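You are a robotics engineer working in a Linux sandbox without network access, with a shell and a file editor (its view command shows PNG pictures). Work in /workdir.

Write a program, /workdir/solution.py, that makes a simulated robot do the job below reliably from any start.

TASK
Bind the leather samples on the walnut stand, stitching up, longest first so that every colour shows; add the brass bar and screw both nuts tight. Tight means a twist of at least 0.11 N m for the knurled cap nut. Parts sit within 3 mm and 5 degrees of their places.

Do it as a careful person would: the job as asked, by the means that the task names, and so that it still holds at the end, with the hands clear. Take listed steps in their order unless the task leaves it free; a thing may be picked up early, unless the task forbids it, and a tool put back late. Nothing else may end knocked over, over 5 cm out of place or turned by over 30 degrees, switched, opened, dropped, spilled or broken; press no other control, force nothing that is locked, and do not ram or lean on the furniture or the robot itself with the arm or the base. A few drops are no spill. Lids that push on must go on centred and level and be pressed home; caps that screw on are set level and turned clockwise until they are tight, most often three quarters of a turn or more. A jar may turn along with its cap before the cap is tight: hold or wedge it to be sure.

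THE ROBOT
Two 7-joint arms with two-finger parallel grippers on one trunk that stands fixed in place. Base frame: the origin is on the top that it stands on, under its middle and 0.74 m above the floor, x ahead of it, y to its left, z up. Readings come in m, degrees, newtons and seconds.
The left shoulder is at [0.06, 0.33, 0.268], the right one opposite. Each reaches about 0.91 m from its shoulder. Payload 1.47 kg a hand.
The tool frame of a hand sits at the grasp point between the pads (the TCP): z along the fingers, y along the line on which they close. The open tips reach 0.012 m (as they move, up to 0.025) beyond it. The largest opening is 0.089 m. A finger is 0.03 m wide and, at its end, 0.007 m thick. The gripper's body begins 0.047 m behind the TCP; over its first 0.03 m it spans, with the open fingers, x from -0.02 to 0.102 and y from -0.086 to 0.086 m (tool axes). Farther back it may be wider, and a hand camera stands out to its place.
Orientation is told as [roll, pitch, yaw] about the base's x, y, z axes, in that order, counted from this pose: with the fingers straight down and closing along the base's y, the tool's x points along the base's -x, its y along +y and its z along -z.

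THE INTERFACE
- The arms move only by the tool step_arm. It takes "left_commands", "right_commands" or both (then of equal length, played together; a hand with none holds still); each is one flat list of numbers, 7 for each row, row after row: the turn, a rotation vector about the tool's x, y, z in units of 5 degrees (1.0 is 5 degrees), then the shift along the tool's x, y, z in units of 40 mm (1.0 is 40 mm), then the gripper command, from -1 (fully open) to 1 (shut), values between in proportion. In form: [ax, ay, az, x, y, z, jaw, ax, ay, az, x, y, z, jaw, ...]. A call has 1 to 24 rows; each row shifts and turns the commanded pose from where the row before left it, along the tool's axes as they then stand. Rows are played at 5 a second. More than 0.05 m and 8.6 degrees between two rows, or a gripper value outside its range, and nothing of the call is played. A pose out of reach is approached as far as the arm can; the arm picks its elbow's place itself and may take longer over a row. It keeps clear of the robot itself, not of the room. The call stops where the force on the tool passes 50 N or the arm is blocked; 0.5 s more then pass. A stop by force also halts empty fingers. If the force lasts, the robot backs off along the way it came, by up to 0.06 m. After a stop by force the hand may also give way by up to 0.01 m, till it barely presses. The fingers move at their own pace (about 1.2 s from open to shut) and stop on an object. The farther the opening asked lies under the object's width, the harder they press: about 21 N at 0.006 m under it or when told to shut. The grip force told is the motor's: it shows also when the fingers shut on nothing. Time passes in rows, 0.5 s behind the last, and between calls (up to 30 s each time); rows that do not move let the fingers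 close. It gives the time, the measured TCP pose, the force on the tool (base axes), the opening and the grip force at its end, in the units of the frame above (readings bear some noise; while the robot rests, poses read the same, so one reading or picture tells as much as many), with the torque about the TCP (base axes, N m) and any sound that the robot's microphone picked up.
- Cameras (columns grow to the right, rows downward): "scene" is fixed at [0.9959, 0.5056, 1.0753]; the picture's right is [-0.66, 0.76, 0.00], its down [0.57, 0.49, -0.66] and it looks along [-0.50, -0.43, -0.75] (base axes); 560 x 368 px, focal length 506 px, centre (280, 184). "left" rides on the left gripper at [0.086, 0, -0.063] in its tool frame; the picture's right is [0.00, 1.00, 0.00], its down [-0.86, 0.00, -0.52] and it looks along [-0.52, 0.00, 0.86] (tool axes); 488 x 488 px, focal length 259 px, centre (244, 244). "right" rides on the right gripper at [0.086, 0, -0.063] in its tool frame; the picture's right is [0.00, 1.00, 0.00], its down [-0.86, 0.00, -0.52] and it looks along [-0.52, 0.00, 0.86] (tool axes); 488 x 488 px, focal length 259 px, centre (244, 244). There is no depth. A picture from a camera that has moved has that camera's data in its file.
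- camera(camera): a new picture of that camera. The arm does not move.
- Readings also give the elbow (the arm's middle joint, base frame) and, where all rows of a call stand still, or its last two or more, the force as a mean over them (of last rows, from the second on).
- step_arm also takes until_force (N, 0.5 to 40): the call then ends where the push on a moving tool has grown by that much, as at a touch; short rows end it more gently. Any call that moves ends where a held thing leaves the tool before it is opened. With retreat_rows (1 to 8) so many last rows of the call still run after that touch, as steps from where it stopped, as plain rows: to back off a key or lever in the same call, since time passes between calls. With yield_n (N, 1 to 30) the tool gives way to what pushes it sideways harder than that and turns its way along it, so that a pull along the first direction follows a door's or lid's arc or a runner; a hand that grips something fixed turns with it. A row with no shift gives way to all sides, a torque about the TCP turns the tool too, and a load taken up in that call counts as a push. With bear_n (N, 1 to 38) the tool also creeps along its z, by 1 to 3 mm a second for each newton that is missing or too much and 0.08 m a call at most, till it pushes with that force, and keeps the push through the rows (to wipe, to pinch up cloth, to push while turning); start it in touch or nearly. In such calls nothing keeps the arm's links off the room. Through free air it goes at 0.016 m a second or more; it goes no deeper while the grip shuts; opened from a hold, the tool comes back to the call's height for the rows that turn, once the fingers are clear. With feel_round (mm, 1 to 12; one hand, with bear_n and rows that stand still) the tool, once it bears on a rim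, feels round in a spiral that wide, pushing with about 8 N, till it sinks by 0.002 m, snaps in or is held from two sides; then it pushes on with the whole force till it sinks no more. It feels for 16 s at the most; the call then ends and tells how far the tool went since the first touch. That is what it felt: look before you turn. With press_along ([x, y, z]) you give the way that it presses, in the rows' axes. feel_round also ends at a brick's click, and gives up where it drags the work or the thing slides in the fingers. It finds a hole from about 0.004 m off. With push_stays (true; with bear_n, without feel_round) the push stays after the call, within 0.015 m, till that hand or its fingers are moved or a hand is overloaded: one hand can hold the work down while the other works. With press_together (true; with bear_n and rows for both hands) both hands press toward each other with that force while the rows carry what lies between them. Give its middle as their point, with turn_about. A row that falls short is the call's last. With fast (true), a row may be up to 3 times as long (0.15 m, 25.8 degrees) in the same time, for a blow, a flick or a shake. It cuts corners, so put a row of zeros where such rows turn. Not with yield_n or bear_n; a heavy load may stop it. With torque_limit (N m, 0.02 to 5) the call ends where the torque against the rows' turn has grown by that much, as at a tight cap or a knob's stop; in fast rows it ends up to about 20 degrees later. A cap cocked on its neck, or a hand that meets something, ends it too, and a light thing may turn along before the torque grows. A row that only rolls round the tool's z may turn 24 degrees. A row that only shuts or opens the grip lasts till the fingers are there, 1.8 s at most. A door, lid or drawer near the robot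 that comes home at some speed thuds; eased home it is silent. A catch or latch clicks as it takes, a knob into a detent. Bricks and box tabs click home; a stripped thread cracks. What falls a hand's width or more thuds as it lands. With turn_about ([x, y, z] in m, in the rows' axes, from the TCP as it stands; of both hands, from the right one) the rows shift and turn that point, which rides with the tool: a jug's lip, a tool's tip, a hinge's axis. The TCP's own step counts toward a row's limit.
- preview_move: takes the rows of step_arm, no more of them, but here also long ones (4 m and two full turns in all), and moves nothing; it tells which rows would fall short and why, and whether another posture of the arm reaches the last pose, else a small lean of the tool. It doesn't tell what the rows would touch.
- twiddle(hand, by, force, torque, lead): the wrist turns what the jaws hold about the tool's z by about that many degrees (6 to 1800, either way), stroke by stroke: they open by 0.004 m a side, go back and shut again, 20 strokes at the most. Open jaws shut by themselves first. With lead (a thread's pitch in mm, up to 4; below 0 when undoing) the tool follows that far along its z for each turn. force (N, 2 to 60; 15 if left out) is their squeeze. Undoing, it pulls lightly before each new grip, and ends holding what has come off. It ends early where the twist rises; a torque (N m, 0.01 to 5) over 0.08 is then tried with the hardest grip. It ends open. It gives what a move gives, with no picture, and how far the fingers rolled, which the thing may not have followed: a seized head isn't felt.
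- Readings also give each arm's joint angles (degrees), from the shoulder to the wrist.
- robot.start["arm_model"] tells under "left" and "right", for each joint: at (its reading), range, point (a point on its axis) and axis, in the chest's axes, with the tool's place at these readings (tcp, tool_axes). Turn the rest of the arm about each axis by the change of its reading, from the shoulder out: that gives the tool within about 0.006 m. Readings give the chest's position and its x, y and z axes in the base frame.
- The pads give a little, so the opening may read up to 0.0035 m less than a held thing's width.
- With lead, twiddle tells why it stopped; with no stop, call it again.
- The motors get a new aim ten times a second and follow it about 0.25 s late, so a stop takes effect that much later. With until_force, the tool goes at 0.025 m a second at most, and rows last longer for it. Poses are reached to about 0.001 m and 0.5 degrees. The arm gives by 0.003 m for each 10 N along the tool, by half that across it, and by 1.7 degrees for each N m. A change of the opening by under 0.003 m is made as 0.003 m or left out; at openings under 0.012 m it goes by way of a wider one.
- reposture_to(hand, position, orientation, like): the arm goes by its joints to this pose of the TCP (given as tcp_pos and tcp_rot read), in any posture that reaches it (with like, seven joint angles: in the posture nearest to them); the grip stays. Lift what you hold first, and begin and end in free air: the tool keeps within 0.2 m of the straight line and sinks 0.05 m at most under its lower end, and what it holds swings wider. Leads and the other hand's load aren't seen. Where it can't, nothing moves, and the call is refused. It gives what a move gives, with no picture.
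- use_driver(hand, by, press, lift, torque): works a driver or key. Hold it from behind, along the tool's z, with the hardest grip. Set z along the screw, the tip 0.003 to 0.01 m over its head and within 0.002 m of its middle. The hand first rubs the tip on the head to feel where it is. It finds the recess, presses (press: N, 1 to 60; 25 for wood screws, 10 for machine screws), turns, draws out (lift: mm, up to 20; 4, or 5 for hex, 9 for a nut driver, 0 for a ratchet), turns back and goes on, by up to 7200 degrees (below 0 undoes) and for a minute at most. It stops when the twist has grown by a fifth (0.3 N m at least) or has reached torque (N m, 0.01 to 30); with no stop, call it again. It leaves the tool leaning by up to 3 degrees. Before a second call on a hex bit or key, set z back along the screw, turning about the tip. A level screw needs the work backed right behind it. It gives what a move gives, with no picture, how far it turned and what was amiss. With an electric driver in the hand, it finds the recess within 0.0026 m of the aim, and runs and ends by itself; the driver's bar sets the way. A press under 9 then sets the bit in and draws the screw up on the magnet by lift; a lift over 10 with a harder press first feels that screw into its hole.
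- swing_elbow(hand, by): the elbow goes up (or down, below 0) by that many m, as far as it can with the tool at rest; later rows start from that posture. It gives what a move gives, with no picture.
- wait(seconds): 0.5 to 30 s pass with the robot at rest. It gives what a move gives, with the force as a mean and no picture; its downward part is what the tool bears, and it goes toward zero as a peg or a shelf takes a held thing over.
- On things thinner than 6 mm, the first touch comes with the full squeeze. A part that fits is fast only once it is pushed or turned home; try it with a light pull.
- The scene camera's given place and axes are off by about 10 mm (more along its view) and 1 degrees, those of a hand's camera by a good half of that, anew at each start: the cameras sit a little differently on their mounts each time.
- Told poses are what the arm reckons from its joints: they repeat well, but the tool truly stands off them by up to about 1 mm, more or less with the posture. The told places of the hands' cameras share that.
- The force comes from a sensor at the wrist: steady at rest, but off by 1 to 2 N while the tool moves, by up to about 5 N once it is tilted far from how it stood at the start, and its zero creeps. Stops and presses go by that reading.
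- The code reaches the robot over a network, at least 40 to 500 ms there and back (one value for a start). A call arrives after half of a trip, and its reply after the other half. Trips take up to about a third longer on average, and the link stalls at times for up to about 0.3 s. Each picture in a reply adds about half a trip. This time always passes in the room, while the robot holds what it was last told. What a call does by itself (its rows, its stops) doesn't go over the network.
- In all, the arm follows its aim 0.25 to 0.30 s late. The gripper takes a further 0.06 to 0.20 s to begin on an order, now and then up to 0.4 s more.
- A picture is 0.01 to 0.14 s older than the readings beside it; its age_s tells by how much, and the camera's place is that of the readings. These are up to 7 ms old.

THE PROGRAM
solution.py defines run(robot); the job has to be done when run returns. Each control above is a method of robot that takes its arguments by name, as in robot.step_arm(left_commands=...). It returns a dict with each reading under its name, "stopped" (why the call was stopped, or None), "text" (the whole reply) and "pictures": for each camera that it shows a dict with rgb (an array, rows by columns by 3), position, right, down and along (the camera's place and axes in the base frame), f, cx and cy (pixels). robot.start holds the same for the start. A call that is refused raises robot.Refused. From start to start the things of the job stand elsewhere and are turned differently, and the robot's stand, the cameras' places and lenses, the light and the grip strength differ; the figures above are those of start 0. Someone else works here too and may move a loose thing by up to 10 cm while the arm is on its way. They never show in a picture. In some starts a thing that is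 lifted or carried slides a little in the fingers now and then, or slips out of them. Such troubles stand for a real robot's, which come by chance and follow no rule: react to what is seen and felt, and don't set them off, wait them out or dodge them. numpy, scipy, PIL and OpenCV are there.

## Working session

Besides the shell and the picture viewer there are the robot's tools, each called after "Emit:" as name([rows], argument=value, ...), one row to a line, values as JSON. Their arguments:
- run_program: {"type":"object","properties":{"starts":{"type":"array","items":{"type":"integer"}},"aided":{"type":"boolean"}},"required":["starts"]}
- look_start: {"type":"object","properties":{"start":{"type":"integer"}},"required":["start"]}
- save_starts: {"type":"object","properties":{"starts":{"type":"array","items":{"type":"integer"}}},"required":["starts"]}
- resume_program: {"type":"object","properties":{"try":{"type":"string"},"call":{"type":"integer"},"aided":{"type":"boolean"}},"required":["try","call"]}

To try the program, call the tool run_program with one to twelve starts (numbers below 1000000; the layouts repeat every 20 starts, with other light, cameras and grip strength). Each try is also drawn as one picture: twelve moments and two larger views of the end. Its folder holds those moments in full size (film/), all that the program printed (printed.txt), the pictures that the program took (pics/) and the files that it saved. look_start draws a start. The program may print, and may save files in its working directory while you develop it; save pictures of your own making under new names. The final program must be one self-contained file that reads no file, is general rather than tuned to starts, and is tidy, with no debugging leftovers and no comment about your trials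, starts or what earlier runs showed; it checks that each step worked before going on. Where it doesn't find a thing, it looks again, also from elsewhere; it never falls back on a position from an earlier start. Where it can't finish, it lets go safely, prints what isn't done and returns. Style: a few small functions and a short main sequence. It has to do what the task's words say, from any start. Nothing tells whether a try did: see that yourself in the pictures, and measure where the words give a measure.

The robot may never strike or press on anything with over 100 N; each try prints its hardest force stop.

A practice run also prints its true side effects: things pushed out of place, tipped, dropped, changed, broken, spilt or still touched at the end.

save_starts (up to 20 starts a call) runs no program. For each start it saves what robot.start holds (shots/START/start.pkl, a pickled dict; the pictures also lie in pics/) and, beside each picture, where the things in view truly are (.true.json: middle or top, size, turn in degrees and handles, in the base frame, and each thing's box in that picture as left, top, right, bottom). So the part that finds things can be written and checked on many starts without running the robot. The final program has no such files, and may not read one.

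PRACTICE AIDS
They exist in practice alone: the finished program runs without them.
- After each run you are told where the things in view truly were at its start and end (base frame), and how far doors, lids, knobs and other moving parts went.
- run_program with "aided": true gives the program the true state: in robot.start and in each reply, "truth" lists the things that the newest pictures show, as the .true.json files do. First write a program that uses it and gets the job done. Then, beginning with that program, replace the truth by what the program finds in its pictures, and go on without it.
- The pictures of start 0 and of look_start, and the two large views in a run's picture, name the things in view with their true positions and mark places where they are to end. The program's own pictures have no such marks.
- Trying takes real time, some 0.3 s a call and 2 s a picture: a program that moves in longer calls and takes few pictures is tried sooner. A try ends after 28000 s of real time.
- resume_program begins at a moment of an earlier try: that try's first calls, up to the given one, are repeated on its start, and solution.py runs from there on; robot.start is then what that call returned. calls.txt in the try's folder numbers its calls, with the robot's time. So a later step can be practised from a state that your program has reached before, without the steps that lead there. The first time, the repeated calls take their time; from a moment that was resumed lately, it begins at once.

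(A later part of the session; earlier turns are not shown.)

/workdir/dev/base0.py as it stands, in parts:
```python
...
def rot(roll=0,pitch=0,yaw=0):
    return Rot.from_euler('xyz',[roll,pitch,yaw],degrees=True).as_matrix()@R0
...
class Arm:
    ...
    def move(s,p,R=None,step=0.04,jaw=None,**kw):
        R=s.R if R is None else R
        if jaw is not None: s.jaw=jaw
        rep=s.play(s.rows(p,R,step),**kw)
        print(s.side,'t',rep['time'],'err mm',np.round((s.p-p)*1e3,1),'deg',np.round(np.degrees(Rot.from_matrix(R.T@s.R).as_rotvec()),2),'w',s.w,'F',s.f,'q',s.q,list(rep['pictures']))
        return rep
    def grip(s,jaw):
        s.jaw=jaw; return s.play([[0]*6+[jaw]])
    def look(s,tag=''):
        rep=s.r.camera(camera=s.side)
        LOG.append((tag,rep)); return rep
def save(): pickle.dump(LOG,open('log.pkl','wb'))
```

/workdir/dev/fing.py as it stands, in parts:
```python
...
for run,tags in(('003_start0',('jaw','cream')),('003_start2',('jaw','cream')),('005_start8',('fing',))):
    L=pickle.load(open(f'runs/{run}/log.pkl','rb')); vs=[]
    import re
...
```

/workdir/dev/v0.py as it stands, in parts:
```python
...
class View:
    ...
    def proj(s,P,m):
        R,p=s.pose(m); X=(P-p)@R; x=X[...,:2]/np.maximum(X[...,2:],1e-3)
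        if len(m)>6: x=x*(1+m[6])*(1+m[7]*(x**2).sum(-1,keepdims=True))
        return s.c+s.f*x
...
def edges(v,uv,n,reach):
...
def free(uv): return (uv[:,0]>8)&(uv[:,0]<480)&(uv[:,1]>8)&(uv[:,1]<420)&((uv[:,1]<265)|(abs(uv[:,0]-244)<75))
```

View /workdir/m.png

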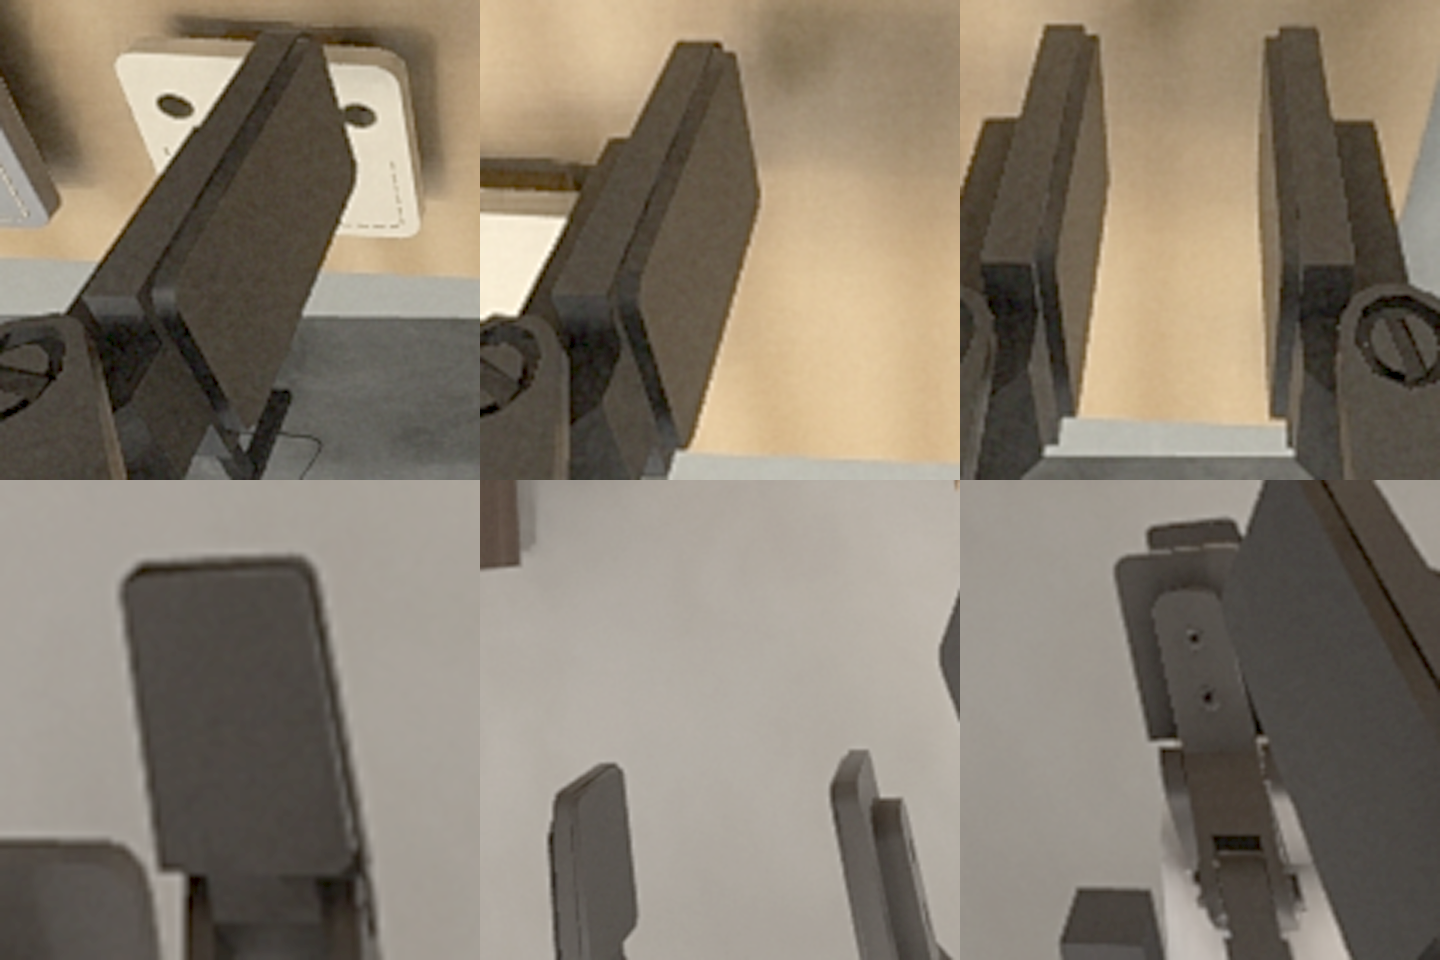

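```bash
cd /workdir; python3 - <<'E'
import sys; sys.path.insert(0,'dev')
from v0 import *
R0=np.diag([-1.,1,-1])
for s in range(20):
    st=pickle.load(open(f'shots/{s}/start.pkl','rb')); o=[]
    for side in('left','right'):
        v=View(st['pictures'][side]); Rt=Rot.from_euler('xyz',st[side+'_tcp_rot'],degrees=True).as_matrix()@R0
        o.append(np.round(Rt.T@(v.p0-st[side+'_tcp_pos'])*1e3,1))
    if s<8: print(s,*o,st['right_tcp_pos'])
import re
txt=open('runs/005_start8/printed.txt').read()
L=pickle.load(open('runs/005_start8/log.pkl','rb'))
print(L[4][1]['text'][:300])
for i,(p,e) in zip((4,5,6,7,8),(([0.25,0.1,0.25],[.7,-.8,.9]),([0.25,0.1,0.25],[-.4,.1,-.1]),([0.22,-0.15,0.2],[1.1,-.9,.1]),([0.22,-0.2,0.2],[-.4,.1,.1]),([.36,.31,.06],[-.3,-.7,-.6]))):
    v=View(L[i][1]['pictures']['left']); Rm=Rot.from_euler('zyx',[90,-31.13,0],degrees=True).as_matrix(); Rt=v.R0@Rm.T
    print(np.round(Rt.T@(v.p0-np.array(p)-np.array(e)/1e3)*1e3,1))
E
```

```text
0 [ 86.3  -0.9 -63.3] [ 86.6   0.5 -64. ] [0.55, -0.3303, 0.2167]
1 [ 86.8   1.4 -63.4] [ 85.5   0.  -63.8] [0.5498, -0.3302, 0.324]
2 [ 87.2   0.8 -63.4] [ 86.    0.  -63.8] [0.5501, -0.3301, 0.3166]
3 [ 85.    1.2 -63. ] [ 86.2  -0.8 -63.9] [0.5495, -0.3301, 0.2635]
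4 [ 85.    0.7 -63.5] [ 85.1  -0.2 -62.1] [0.5498, -0.3302, 0.3308]
5 [ 85.4  -0.7 -63.1] [ 86.6   0.3 -64.1] [0.5497, -0.3302, 0.2698]
6 [ 87.2   0.8 -63.3] [ 85.9   0.1 -64.2] [0.5497, -0.3302, 0.2974]
7 [ 86.    1.3 -63.2] [ 85.7  -0.4 -64. ] [0.4337, -0.3306, 0.2809]
taken
[ 85.1   0.4 -63. ]
[ 84.9   0.4 -62.9]
[ 86.2  -1.4 -63.2]
[ 86.9  -0.3 -63.3]
[ 86.9   1.1 -63.8]
```

```bash
cd /workdir; sed -i 's/rep=s.r.camera(camera=s.side)/s.take(s.r.wait(seconds=0.5)); rep=s.r.camera(camera=s.side); rep["tcp"]=s.p; rep["w"]=s.w; rep["R"]=s.R; rep["q"]=s.q/' dev/base0.py; sed -i "s/^        print(s.side,'t'/        if rep['stopped']: print(s.side,'t'/" dev/base0.py; cat dev/base0.py > solution.py; cat >> solution.py <<'E'
def run(robot):
    T={}
    for t in robot.start['truth']: T.setdefault(t['name'],[]).append(t)
    L=Arm(robot,'left'); R=Arm(robot,'right')
    st=np.array(T['walnut sample stand'][0]['centre'])
    for A,c in ((L,np.array([0.31,0.2,0])),(R,np.array([0.30,-0.14,0]))):
        s=1 if A is L else -1
        for yaw,pitch,d,z in ((0,0,0,0.2),(0,0,0.05,0.08),(0,0,-0.02,0.09),(45,0,0.03,0.13),(90,0,0.03,0.13),(130,0,0.03,0.13),(180,0,0.03,0.13),(60,15,0.0,0.15),(0,20,0.0,0.15)):
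            yaw*=s
            if A is R and abs(yaw)>40: z=0.16
            Rr=rot(0,pitch,yaw)
            p=c+np.array([np.cos(np.radians(yaw))*d,np.sin(np.radians(yaw))*d,z])
            A.move([p[0],p[1],max(A.p[2],z)],Rr); A.move(p,Rr); A.look('cal')
        A.move([0.33,0.28 if A is L else -0.1,0.15],rot(0,0,0)); A.move([0.33,0.28 if A is L else -0.1,0.08])
        for j in (-0.45,0.1,0.5,-1): A.grip(j); A.look('fing')
        A.move([A.p[0],A.p[1],0.16])
        if A is L:
            for dx,yaw,pitch,z in ((0.02,0,0,0.12),(-0.02,0,0,0.115),(-0.06,0,0,0.115),(-0.06,0,-20,0.13),(-0.06,45,0,0.12),(-0.06,90,0,0.12),(-0.06,135,0,0.12),(-0.04,180,0,0.12)):
                L.move([st[0]+dx,st[1],z],rot(0,pitch,yaw)); L.look('post')
            L.move([0.35,0.2,0.25],rot(0,0,90)); L.move([0.35,0.3,0.25],rot())
    if robot.start['left_tcp_pos'][0]==0.3558:
        R.move([0.4,-0.35,0.35]); L.move([0.36,0.0,0.22],rot()); R.move([0.36,-0.2,0.36],rot(0,-50,90)); R.look('side')
        L.move([0.36,0.0,0.22],rot(0,0,90),jaw=-0.44); L.grip(-0.44); R.look('front')
        L.grip(0.5); R.look('front')
    save()
E
```

```text
(no output)
```

Emit:
run_program(starts=[4,9,13], aided=true)

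```text
start 4: the program ran to its end; ended at 154 s after 140 calls; force stops 0; side effects: none; picture: runs/006_start4/film.png
truly, at the start (base frame, m): walnut sample stand middle [0.231, 0.046, 0.044], turned 93.0 degrees; black leather sample middle [0.24, 0.234, 0.019], turned 91.0 degrees; red leather sample middle [0.185, -0.081, 0.019], turned 91.0 degrees; blue leather sample middle [0.184, -0.245, 0.019], turned 91.0 degrees; brown leather sample middle [0.224, 0.152, 0.019], turned 91.0 degrees; green leather sample middle [0.171, -0.163, 0.019], turned 91.0 degrees; orange leather sample middle [0.336, -0.159, 0.019], turned 91.0 degrees; grey leather sample middle [0.388, 0.153, 0.019], turned 91.0 degrees; yellow leather sample middle [0.347, -0.241, 0.019], turned 91.0 degrees; pink leather sample middle [0.347, -0.077, 0.019], turned 91.0 degrees; cream leather sample middle [0.401, 0.235, 0.019], turned 91.0 degrees; brass binding bar middle [0.453, 0.318, 0.012], turned 75.0 degrees; knurled cap nut middle [0.164, 0.325, 0.015], turned -30.0 degrees; knurled cap nut middle [0.328, 0.367, 0.007], turned 134.0 degrees; sample board middle [0.308, 0.234, 0.008], turned 91.0 degrees; short divider middle [0.391, -0.328, 0.025], turned -180.0 degrees
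truly, at the end (base frame, m): walnut sample stand middle [0.231, 0.046, 0.044], turned 93.0 degrees; black leather sample middle [0.24, 0.234, 0.019], turned 91.0 degrees; red leather sample middle [0.185, -0.081, 0.019], turned 91.0 degrees; blue leather sample middle [0.184, -0.245, 0.019], turned 91.0 degrees; brown leather sample middle [0.224, 0.152, 0.019], turned 91.0 degrees; green leather sample middle [0.171, -0.163, 0.019], turned 91.0 degrees; orange leather sample middle [0.336, -0.159, 0.019], turned 91.0 degrees; grey leather sample middle [0.388, 0.153, 0.019], turned 91.0 degrees; yellow leather sample middle [0.347, -0.241, 0.019], turned 91.0 degrees; pink leather sample middle [0.347, -0.077, 0.019], turned 91.0 degrees; cream leather sample middle [0.401, 0.235, 0.019], turned 91.0 degrees; brass binding bar middle [0.453, 0.318, 0.012], turned 75.0 degrees; knurled cap nut middle [0.164, 0.325, 0.015], turned -30.0 degrees; knurled cap nut middle [0.328, 0.367, 0.007], turned 134.0 degrees; sample board middle [0.261, -0.161, 0.008], turned 91.0 degrees; red dauber middle [0.281, -0.33, 0.058], turned 90.0 degrees

start 9: the program ran to its end; ended at 128 s after 128 calls; force stops 0; side effects: none; picture: runs/006_start9/film.png
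truly, at the start (base frame, m): walnut sample stand middle [0.312, 0.046, 0.044], turned 91.0 degrees; black leather sample middle [0.228, 0.245, 0.019], turned 90.0 degrees; red leather sample middle [0.177, -0.076, 0.019], turned 92.0 degrees; blue leather sample middle [0.178, -0.24, 0.019], turned 92.0 degrees; brown leather sample middle [0.211, 0.163, 0.019], turned 90.0 degrees; green leather sample middle [0.164, -0.158, 0.019], turned 92.0 degrees; orange leather sample middle [0.328, -0.152, 0.019], turned 92.0 degrees; grey leather sample middle [0.375, 0.163, 0.019], turned 90.0 degrees; yellow leather sample middle [0.34, -0.234, 0.019], turned 92.0 degrees; pink leather sample middle [0.339, -0.07, 0.019], turned 92.0 degrees; cream leather sample middle [0.388, 0.245, 0.019], turned 90.0 degrees; brass binding bar middle [0.174, 0.363, 0.011], turned 168.0 degrees; knurled cap nut middle [0.47, 0.244, 0.007], turned -68.0 degrees; knurled cap nut middle [0.48, 0.2, 0.007], turned -19.0 degrees; short divider middle [0.391, -0.328, 0.025], turned -180.0 degrees; short divider middle [0.391, -0.37, 0.025], turned -180.0 degrees
truly, at the end (base frame, m): walnut sample stand middle [0.312, 0.046, 0.044], turned 91.0 degrees; black leather sample middle [0.228, 0.245, 0.019], turned 90.0 degrees; red leather sample middle [0.177, -0.076, 0.019], turned 92.0 degrees; blue leather sample middle [0.178, -0.24, 0.019], turned 92.0 degrees; brown leather sample middle [0.211, 0.163, 0.019], turned 90.0 degrees; green leather sample middle [0.164, -0.158, 0.019], turned 92.0 degrees; orange leather sample middle [0.328, -0.152, 0.019], turned 92.0 degrees; grey leather sample middle [0.375, 0.163, 0.019], turned 90.0 degrees; yellow leather sample middle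 [0.34, -0.234, 0.019], turned 92.0 degrees; pink leather sample middle [0.339, -0.07, 0.019], turned 92.0 degrees; cream leather sample middle [0.388, 0.245, 0.019], turned 90.0 degrees; brass binding bar middle [0.174, 0.363, 0.011], turned 168.0 degrees; knurled cap nut middle [0.47, 0.244, 0.007], turned -68.0 degrees; knurled cap nut middle [0.48, 0.2, 0.007], turned -19.0 degrees; sample board middle [0.254, -0.155, 0.008], turned 92.0 degrees; red dauber middle [0.281, -0.33, 0.058], turned 90.0 degrees
STOP stopped in row 2 (right hand): the arm was blocked (upper arm on something outside); the commanded pose is now the measured one
right t 92.6 err mm [20.8 -2.9 -0.9] deg [-0.3 -0.2  0.6] w 0.0888 F [ 0.  -0.2  0.1] q [141.6, 71.8, -104.0, 154.4, 69.9, 79.4, 167.4] []
STOP stopped in row 1 (right hand): the arm was blocked (upper arm on something outside); the commanded pose is now the measured one
right t 94.4 err mm [19.5 -2.  -1.2] deg [-0.3 -0.1  0.8] w 0.0888 F [-0.2  0.1  0.2] q [141.8, 71.8, -104.0, 154.4, 69.9, 79.5, 167.8] []

start 13: the program ran to its end; ended at 152 s after 128 calls; force stops 0; side effects: none; picture: runs/006_start13/film.png
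truly, at the start (base frame, m): walnut sample stand middle [0.32, 0.062, 0.044], turned 86.0 degrees; black leather sample middle [0.228, 0.245, 0.019], turned 90.0 degrees; red leather sample middle [0.186, -0.054, 0.019], turned 88.0 degrees; blue leather sample middle [0.175, -0.218, 0.019], turned 88.0 degrees; brown leather sample middle [0.211, 0.163, 0.019], turned 90.0 degrees; green leather sample middle [0.166, -0.136, 0.019], turned 88.0 degrees; orange leather sample middle [0.331, -0.141, 0.019], turned 88.0 degrees; grey leather sample middle [0.375, 0.163, 0.019], turned 90.0 degrees; yellow leather sample middle [0.337, -0.224, 0.019], turned 88.0 degrees; pink leather sample middle [0.347, -0.06, 0.019], turned 88.0 degrees; cream leather sample middle [0.388, 0.245, 0.019], turned 90.0 degrees; brass binding bar middle [0.201, 0.327, 0.012], turned 90.0 degrees; knurled cap nut middle [0.334, 0.239, 0.015], turned 20.0 degrees; knurled cap nut middle [0.302, 0.374, 0.007], turned -174.0 degrees; short divider middle [0.391, -0.328, 0.025], turned -180.0 degrees; short divider middle [0.391, -0.37, 0.025], turned -180.0 degrees
truly, at the end (base frame, m): walnut sample stand middle [0.32, 0.062, 0.044], turned 86.0 degrees; black leather sample middle [0.228, 0.245, 0.019], turned 90.0 degrees; red leather sample middle [0.186, -0.054, 0.019], turned 88.0 degrees; blue leather sample middle [0.175, -0.218, 0.019], turned 88.0 degrees; brown leather sample middle [0.211, 0.163, 0.019], turned 90.0 degrees; green leather sample middle [0.166, -0.136, 0.019], turned 88.0 degrees; orange leather sample middle [0.331, -0.141, 0.019], turned 88.0 degrees; grey leather sample middle [0.375, 0.163, 0.019], turned 90.0 degrees; yellow leather sample middle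 [0.337, -0.224, 0.019], turned 88.0 degrees; pink leather sample middle [0.347, -0.06, 0.019], turned 88.0 degrees; cream leather sample middle [0.388, 0.245, 0.019], turned 90.0 degrees; brass binding bar middle [0.201, 0.327, 0.012], turned 90.0 degrees; knurled cap nut middle [0.334, 0.239, 0.015], turned 20.0 degrees; knurled cap nut middle [0.302, 0.374, 0.007], turned -174.0 degrees; sample board middle [0.256, -0.139, 0.008], turned 88.0 degrees; red dauber middle [0.281, -0.33, 0.058], turned 90.0 degrees
```

```bash
cd /workdir; ls runs/006_start9/film; python3 - <<'E'
import pickle,cv2,numpy as np,glob
for s in (9,13):
    L=pickle.load(open(f'runs/006_start{s}/log.pkl','rb'))
    for t,r in L:
        if 'right' in r['pictures'] and t=='cal': print(s,r['tcp'],r['q'])
fs=sorted(glob.glob('runs/006_start9/film/*'))
a=[cv2.resize(cv2.imread(f),(488,321)) for f in (fs[7],fs[8],fs[9])]
L=pickle.load(open('runs/006_start4/log.pkl','rb'))
b=[r['pictures']['right']['rgb'][::-1,::-1,::-1] for t,r in L[-3:]]
cv2.imwrite('m.png',np.vstack([np.hstack(a),np.hstack(b)]))
E
```

```text
00_0s.png
01_11s.png
02_22s.png
03_36s.png
04_47s.png
05_59s.png
06_71s.png
07_85s.png
08_95s.png
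09_107s.png
10_120s.png
11_128s.png
9 [ 0.3005 -0.1395  0.2002] [139.4, 73.6, -122.7, 144.7, 54.0, 93.9, 168.6]
9 [ 0.35   -0.1406  0.0799] [128.5, 69.2, -98.3, 146.7, 71.7, 77.1, 162.4]
9 [ 0.2994 -0.142   0.0888] [141.9, 71.8, -104.0, 154.4, 69.9, 79.5, 167.8]
9 [ 0.3041 -0.1457  0.1045] [139.3, 76.6, -106.8, 153.1, 69.4, 85.4, 175.3]
9 [ 0.3041 -0.1457  0.1046] [139.3, 76.6, -106.8, 153.1, 69.4, 85.4, 175.3]
9 [ 0.3041 -0.1457  0.1046] [139.3, 76.6, -106.8, 153.1, 69.4, 85.4, 175.3]
9 [ 0.3041 -0.1457  0.1045] [139.3, 76.6, -106.8, 153.1, 69.4, 85.4, 175.3]
9 [ 0.3041 -0.1457  0.1045] [139.3, 76.6, -106.8, 153.1, 69.4, 85.4, 175.3]
9 [ 0.3001 -0.1392  0.1494] [123.3, 61.1, -107.5, 136.4, 52.7, 99.5, 165.2]
13 [ 0.3004 -0.1407  0.1997] [89.0, -44.5, -44.5, 148.5, -31.1, 69.5, -114.1]
13 [ 0.3507 -0.1393  0.0802] [103.3, -22.5, -73.2, 151.4, -34.5, 40.7, -121.1]
13 [ 0.2801 -0.1402  0.0901] [91.4, -33.5, -56.1, 160.9, -38.5, 46.6, -111.0]
13 [ 0.3218 -0.1612  0.1596] [78.9, -35.9, -44.3, 152.2, -28.7, 59.0, -78.6]
13 [ 0.3    -0.1698  0.1603] [67.3, -37.1, -32.8, 156.6, -22.6, 58.3, -37.7]
13 [ 0.2805 -0.1631  0.1599] [59.4, -37.7, -22.3, 159.4, -15.9, 56.9, 0.0]
13 [ 0.27   -0.1398  0.1604] [51.8, -33.5, -9.6, 158.4, -6.4, 55.2, 47.5]
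13 [ 0.2998 -0.1398  0.1599] [80.9, -43.2, -51.5, 155.4, -21.6, 54.5, -69.9]
13 [ 0.3003 -0.1401  0.1507] [108.7, -42.1, -71.5, 140.6, -25.9, 73.2, -120.3]
```

View /workdir/m.png

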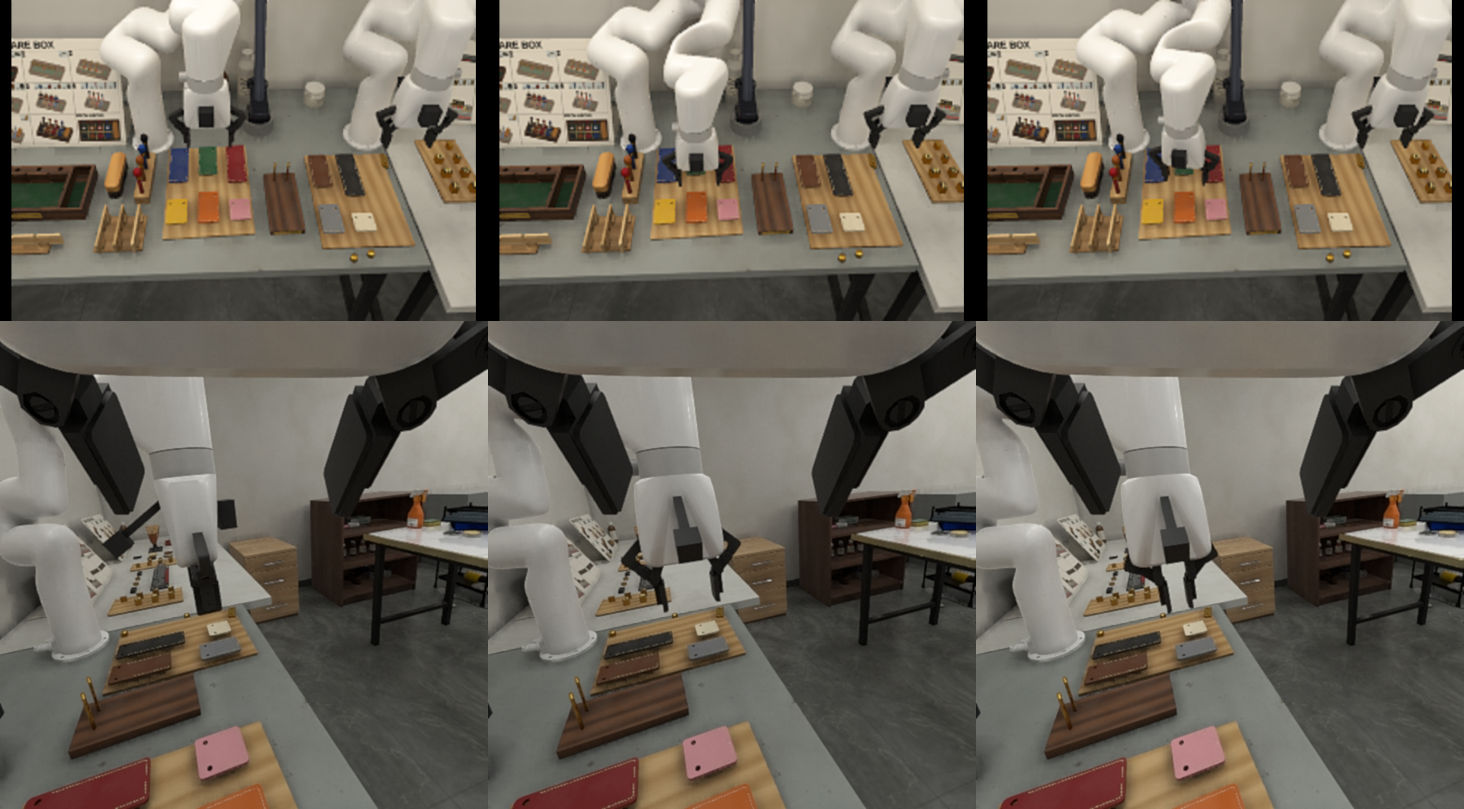

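```bash
cd /workdir; cat > dev/geo3.py <<'E'
import sys; sys.path.insert(0,'dev')
from v0 import *
from scipy.sparse import lil_matrix
from scipy.optimize._numdiff import approx_derivative
Rm=Rot.from_euler('zyx',[90,-31.13,0],degrees=True).as_matrix(); pm=np.array([.086,0,-.0635])
def reach(w): return 0.0122+np.sqrt(0.055**2-(0.03547-(0.0888-w)/2)**2)-0.04204
def finger(w,g):
    ax,ay,dx,cz,dy,bz=g; t=reach(w); P=[];T=[];K=[]
    for s in(-1,1):
        for z in np.linspace(.004,.011,6): P.append([ax,s*(w/2+ay),t-z]);T.append([0,0,1]);K.append(0)
        for y in np.linspace(.003,.0055,4): P.append([ax-.0013,s*(w/2+y),t-bz-.0011]);T.append([0,1,0]);K.append(1)
        for x in np.linspace(-.009,.009,8): P.append([x,s*(w/2+dy),t-cz]);T.append([1,0,0]);K.append(2)
        for z in np.linspace(.007,.036,12): P.append([-dx,s*(w/2+dy),t-z]);T.append([0,0,1]);K.append(3)
    return np.array(P),np.array(T,float),np.array(K)
def normals(v,P,T,m):
    uv=v.proj(P,m); t=v.proj(P+T*1e-4,m)-uv; t/=np.linalg.norm(t,axis=1,keepdims=True)+1e-12; return uv,t[:,::-1]*[1,-1]
G=np.array([.016,.0065,.015,.001,0,0])
def fingerfit(vs):
    v=vs[-1]; Gm=np.hypot(*np.gradient(cv2.GaussianBlur(np.log(v.img.mean(2)+20),(0,0),1.2))); P=finger(v.w,G)[0]; X=(P-pm)@Rm
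    d=np.stack(np.meshgrid(np.arange(-.014,.0141,.0005),np.arange(-.014,.0141,.0005),np.arange(-.014,.0141,.001)),-1).reshape(-1,1,3)
    Y=X-d; uv=np.clip((v.c+v.f*Y[...,:2]/Y[...,2:]).round().astype(int),0,487); return np.r_[0,0,0,d[Gm[uv[...,1],uv[...,0]].mean(1).argmax(),0]]
def tf(P,N,a,cx,cy):
    R=Rot.from_rotvec([0,0,a]).as_matrix(); return np.array(P)@R.T+[cx,cy,0],np.array(N,float)@R.T
def sample(p,cam):
    cx,cy,a,z,Ln=p; w,hs,hi,hr=.027,.018,.014,.0034; c=Rot.from_rotvec([0,0,-a]).apply(cam-[cx,cy,0]); P=[];T=[];ok=[]
    for sg in(-1,1):
        for th in np.linspace(0,2*np.pi,12,endpoint=False): P.append([-Ln/2+hi+hr*np.cos(th),sg*hs+hr*np.sin(th),z]);T.append([-np.sin(th),np.cos(th),0]);ok.append(1)
        for u in np.linspace(-Ln/2+.008,Ln/2-.008,10): P.append([u,sg*w,z]);T.append([1,0,0]);ok.append(c[1]*sg<w)
        for u in np.linspace(-.019,.019,7): P.append([sg*Ln/2,u,z]);T.append([0,1,0]);ok.append(c[0]*sg<Ln/2)
    return *tf(P,T,a,cx,cy),np.array(ok,bool)
if __name__=='__main__':
  for run,side in (('006_start4','left'),('006_start4','right'),('006_start9','left'),('006_start13','left'),('006_start13','right')):
    L=pickle.load(open(f'runs/{run}/log.pkl','rb'))
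    reps=[r for t,r in L if side in r['pictures'] and t=='cal']
    F=[]
    for t,r in L:
        if t=='fing' and side in r['pictures']: v=View(r['pictures'][side]); v.R0=Rm; v.p0=pm; v.w=r['w']; F.append(v)
    mf=fingerfit(F)
    for rc in(3,2,1.5):
        obs=[]
        for v in F:
            P,T,K=finger(v.w,G); uv,n=normals(v,P,T,mf); e,ok,b=edges(v,uv,n,rc); obs.append((v,P,ok&(b>20),e,n))
        r=least_squares(lambda m:np.concatenate([((v.proj(P,m)-e)*n).sum(1)[ok] for v,P,ok,e,n in obs]+[m[:3]/.01*.3]),mf,loss='cauchy',f_scale=.3,x_scale=.001); mf=r.x
    sc=[57.3]*3+[1e3]*3
    print(run,side,'fingers',np.round(mf*sc,2),np.median(abs(r.fun)).round(2))
    S={t['name']:t for r in reps for t in r['truth'] if 'leather' in t['name'] and (t['centre'][1]>0)==(side=='left')}; S=list(S.values()); n=len(S)
    for mode in('cam','tcp'):
        V=[View(r['pictures'][side]) for r in reps]
        if mode=='tcp':
            for v,r in zip(V,reps): v.p0=r['tcp']+v.R0@Rm.T@pm
        x=np.r_[mf,.021,np.ravel([[*t['centre'][:2],np.radians(t['yaw']-90)] for t in S])]; x0=x.copy()
        mod=lambda y,j,i: sample([*y[7+3*j:10+3*j],y[6],S[j]['size'][1]],V[i].p0)
        for rc in(5,4,3,2,2,1.5):
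            obs=[]
            for j in range(n):
                for i,v in enumerate(V):
                    P,T,vis=mod(x,j,i); uv,nn=normals(v,P,T,x[:6]); k=free(uv)&vis
                    if k.sum()>3: e,ok,b=edges(v,uv[k],nn[k],rc); obs.append((j,i,np.where(k)[0][ok],e[ok],nn[k][ok]))
            res=lambda y:np.concatenate([((V[i].proj(mod(y,j,i)[0][idx],y[:6])-e)*nn).sum(1) for j,i,idx,e,nn in obs]+[(y-x0)*3])
            r=res(x); A=approx_derivative(res,x,method='2-point',abs_step=1e-6)
            d=np.zeros(len(x))
            for _ in range(6): w=1/np.sqrt(1+((r+A@d)/(rc*.25))**2); d=-np.linalg.lstsq(A*w[:,None],r*w,rcond=None)[0]
            x=x+d
        print('    ',mode,np.round(x[:6]*sc,2),'z',round(x[6]*1e3,2),'med',np.median(abs(res(x))).round(3),'mean xy err',np.round((x-x0)[7:].reshape(-1,3).mean(0)*[1e3,1e3,57.3],2))
E
time python3 dev/geo3.py
```

```text
006_start4 left fingers [  1.04   0.    -0.27   1.88   3.98 -12.48] 0.19
     cam [  0.25  -0.05  -0.31   1.87   2.51 -13.44] z 20.45 med 0.249 mean xy err [ 1.2   0.59 -0.38]
     tcp [ 2.700e-01 -1.000e-02 -3.300e-01  1.810e+00  2.550e+00 -1.404e+01] z 21.21 med 0.247 mean xy err [-0.03 -0.13 -0.28]
006_start4 right fingers [  0.17  -0.16  -0.52  -4.84   1.25 -12.57] 0.14
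     cam [ -0.1   -0.07  -0.5   -5.13   0.93 -16.65] z 21.86 med 0.162 mean xy err [-0.43 -0.79  0.64]
     tcp [ -0.1   -0.08  -0.47  -5.11   0.49 -13.95] z 20.77 med 0.161 mean xy err [-0.37 -0.04  0.62]
006_start9 left fingers [ 0.27 -0.04 -0.22  3.46  1.94 -2.31] 0.12
     cam [ 0.14 -0.34 -0.13  4.34  1.67 -3.2 ] z 20.41 med 0.173 mean xy err [-1.01  1.51 -0.02]
     tcp [ 0.13 -0.32 -0.04  4.22  1.22 -2.8 ] z 19.96 med 0.178 mean xy err [ 0.34  0.4  -0.1 ]
006_start13 left fingers [-0.14 -0.62 -0.65 -0.33 -6.9   3.81] 0.12
     cam [ 0.18 -0.74 -0.75 -0.06 -6.64  3.02] z 19.85 med 0.144 mean xy err [ 1.19 -0.56 -0.07]
     tcp [ 0.23 -0.7  -0.71 -0.22 -6.85  3.55] z 19.74 med 0.152 mean xy err [-0.02  0.04 -0.1 ]
006_start13 right fingers [ 0.68  0.31 -0.27  1.55  7.26 -0.09] 0.12
     cam [ 0.41  0.48 -0.46  1.24 10.42 -1.2 ] z 21.58 med 0.206 mean xy err [-0.52 -0.12  0.41]
     tcp [ 0.38  0.42 -0.28  1.28  6.66 -1.37] z 21.11 med 0.185 mean xy err [-0.05  0.13  0.28]
real	0m12.938s
user	0m18.273s
sys	0m1.032s
```

```bash
cd /workdir; cat > dev/geo4.py <<'E'
import sys; sys.path.insert(0,'dev')
from geo3 import *
def stand(p,g,cam):
    cx,cy,a=p; sw,sl,sz,px,pr,tr,tz,bz=g; ps=.018; tipr=.002
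    c=Rot.from_rotvec([0,0,-a]).apply(cam-[cx,cy,0]); P=[];T=[];ok=[];K=[]
    for sg in(-1,1):
        for u in np.linspace(-.088,.088,24): P.append([u,sg*sw,sz]);T.append([1,0,0]);ok.append(c[1]*sg<sw);K.append(0)
        for u in np.linspace(-.04,.04,12): P.append([sg*sl,u,sz]);T.append([0,1,0]);ok.append(c[0]*sg<sl);K.append(1)
        for u in np.linspace(-.088,.088,24): P.append([u,sg*sw,bz]);T.append([1,0,0]);ok.append(c[1]*sg>sw+.03);K.append(2)
        for u in np.linspace(-.04,.04,12): P.append([sg*sl,u,bz]);T.append([0,1,0]);ok.append(c[0]*sg>sl+.03);K.append(3)
        d=c[:2]-[px,sg*ps]; far=np.linalg.norm(d)>.02; d/=np.linalg.norm(d); s=np.array([-d[1],d[0]])
        for k in(-1,1):
            for z in np.linspace(.04,.073,12): P.append([*([px,sg*ps]+k*s*pr),z]);T.append([0,0,1]);ok.append(far);K.append(4)
            for z in np.linspace(.079,.085,4): P.append([*([px,sg*ps]+k*s*tr),z]);T.append([0,0,1]);ok.append(far);K.append(5)
        for th in np.linspace(-.5,.5,5):
            e=-d*np.cos(th)+s*np.sin(th); P.append([*([px,sg*ps]+e*tipr),tz]);T.append([-e[1],e[0],0]);ok.append(1);K.append(6)
    return *tf(P,T,a,cx,cy),np.array(ok,bool),np.array(K)
def sample2(p,g,cam):
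    cx,cy,a,z,Ln=p; w,hi,hr=g; hs=.018; c=Rot.from_rotvec([0,0,-a]).apply(cam-[cx,cy,0]); P=[];T=[];ok=[];K=[]
    for sg in(-1,1):
        for th in np.linspace(0,2*np.pi,12,endpoint=False): P.append([-Ln/2+hi+hr*np.cos(th),sg*hs+hr*np.sin(th),z]);T.append([-np.sin(th),np.cos(th),0]);ok.append(1);K.append(7)
        for u in np.linspace(-Ln/2+.008,Ln/2-.008,10): P.append([u,sg*w,z]);T.append([1,0,0]);ok.append(c[1]*sg<w);K.append(8)
        for u in np.linspace(-.019,.019,7): P.append([sg*(Ln/2+w-.027),u,z]);T.append([0,1,0]);ok.append(c[0]*sg<Ln/2);K.append(9)
    return *tf(P,T,a,cx,cy),np.array(ok,bool),np.array(K)
x=list(G)+[.045,.095,.018,-.065,.0024,.0026,.087,0.]+[.027,.014,.0034]; sig=[.0007,.001,.0007,.001,.0007,.0005]+[.002]*8+[.001]*3
items=[]; ms=[]
def add(v,s): x.extend(v); sig.extend(s); return list(range(len(x)-len(v),len(x)))
init={('4','left'):[.27,0,-.33,1.81,2.55,-14.04],('4','right'):[-.1,-.08,-.47,-5.11,.49,-13.95],('9','left'):[.13,-.32,-.04,4.22,1.22,-2.8],('13','left'):[.23,-.7,-.71,-.22,-6.85,3.55],('13','right'):[.38,.42,-.28,1.28,6.66,-1.37]}
sc=np.array([57.3]*3+[1e3]*3)
for (s,side),m0 in init.items():
    L=pickle.load(open(f'runs/006_start{s}/log.pkl','rb')); mi=add(np.array(m0)/sc,[.02]*3+[.01]*3); ms.append(mi)
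    S={t['name']:t for _,r in L for t in r['truth'] if ('leather' in t['name'] and (t['centre'][1]>0)==(side=='left')) or 'stand' in t['name']}
    idx={k:add([*t['centre'][:2],np.radians(t['yaw']-90)],[.002,.002,.02]) for k,t in S.items()}
    for tag,r in L:
        if side not in r['pictures'] or tag in('side','front'): continue
        v=View(r['pictures'][side]); v.p0=r['tcp']+v.R0@Rm.T@pm
        vi=add([0]*6,[.0015]*3+[.0004]*3)
        if tag=='fing':
            f=View(r['pictures'][side]); f.R0=Rm; f.p0=pm
            items.append((f,mi,None,list(range(6)),lambda p,w=r['w']:(*finger(w,p)[:2],np.ones(60,bool),finger(w,p)[2]+10)))
            continue
        for k,t in S.items():
            if 'stand' in k:
                if tag=='post': items.append((v,mi,vi,idx[k]+list(range(6,14)),lambda p,v=v:stand(p[:3],p[3:],v.p0)))
            else: items.append((v,mi,vi,idx[k]+[14,15,16],lambda p,v=v,t=t:sample2([*p[:3],.021,t['size'][1]],p[3:],v.p0)))
x=np.array(x); x0=x.copy(); sig=np.array(sig)
for rc in(4,3,2.5,2,1.5,1.5):
    A=[];r=[];KK=[]
    for v,mi,vi,pi,fn in items:
        m=x[mi]+(x[vi] if vi else 0); P,T,vis,K=fn(x[pi]); uv,n=normals(v,P,T,m); k=vis&(free(uv)&(np.linalg.norm(P-v.p0,axis=1)<.3) if vi else True)
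        if k.sum()<4: continue
        e,ok,b=edges(v,uv[k],n[k],rc); ok&=b>(8 if vi else 20); i=np.where(k)[0][ok]; e=e[ok]; n=n[i]
        if not len(i): continue
        f=lambda y:((v.proj(fn(y[6:])[0][i],y[:6])-e)*n).sum(1); y=np.r_[m,x[pi]]; J=approx_derivative(f,y,method='2-point',abs_step=1e-6).reshape(len(i),-1)
        B=np.zeros((len(i),len(x))); B[:,mi]=J[:,:6]; B[:,pi]=J[:,6:]
        if vi: B[:,vi]=J[:,:6]
        A.append(B); r.append(f(y)); KK.append(K[i])
    A=np.vstack(A); r=np.concatenate(r); KK=np.concatenate(KK); d=np.zeros(len(x))
    for _ in range(6):
        w=1/(1+((r+A@d)/(rc*.2))**2)/.5**2; d=-np.linalg.solve((A.T*w)@A+np.diag(1/sig**2),(A.T*w)@r+(x-x0)/sig**2)
    x=x+d
print('finger ax,ay,dx,cz,dy,bz',np.round(x[:6]*1e3,2)); print('stand sw,sl,sz,px,pr,tr,tz,bz',np.round(x[6:14]*1e3,2)); print('sample w,hi,hr',np.round(x[14:17]*1e3,2))
for mi in ms: print(np.round(x[mi]*sc,2))
for k in np.unique(KK): print(k,(KK==k).sum(),np.median(abs(r[KK==k])).round(2),end=' | ')
V=np.array([x[it[2]] for it in items if it[2]]); print('\nview slack',np.round(V.std(0)*sc,2))
E
time python3 dev/geo4.py
```

```text
finger ax,ay,dx,cz,dy,bz [16.2   6.72 14.33  1.85  0.06  0.6 ]
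stand sw,sl,sz,px,pr,tr,tz,bz [ 44.83  94.72  18.19 -64.96   2.51   2.93  87.38   3.21]
sample w,hi,hr [26.94 13.95  3.35]
[  0.26  -0.05  -0.27   2.01   2.41 -13.44]
[ -0.06  -0.08  -0.54  -5.06   0.77 -13.8 ]
[ 0.14 -0.23 -0.18  3.9   1.69 -3.52]
[ 0.2  -0.69 -0.69 -0.23 -6.36  2.29]
[ 0.35  0.38 -0.28  1.4   6.68 -1.19]
0 869 0.12 | 1 329 0.09 | 2 72 0.15 | 3 57 0.1 | 4 1017 0.34 | 5 317 0.28 | 6 237 0.13 | 7 3947 0.17 | 8 2042 0.12 | 9 1403 0.1 | 10 235 0.13 | 11 159 0.07 | 12 309 0.09 | 13 460 0.13 | 
view slack [0.02 0.03 0.03 0.09 0.13 0.15]
real	0m11.045s
user	0m14.572s
sys	0m0.795s
```

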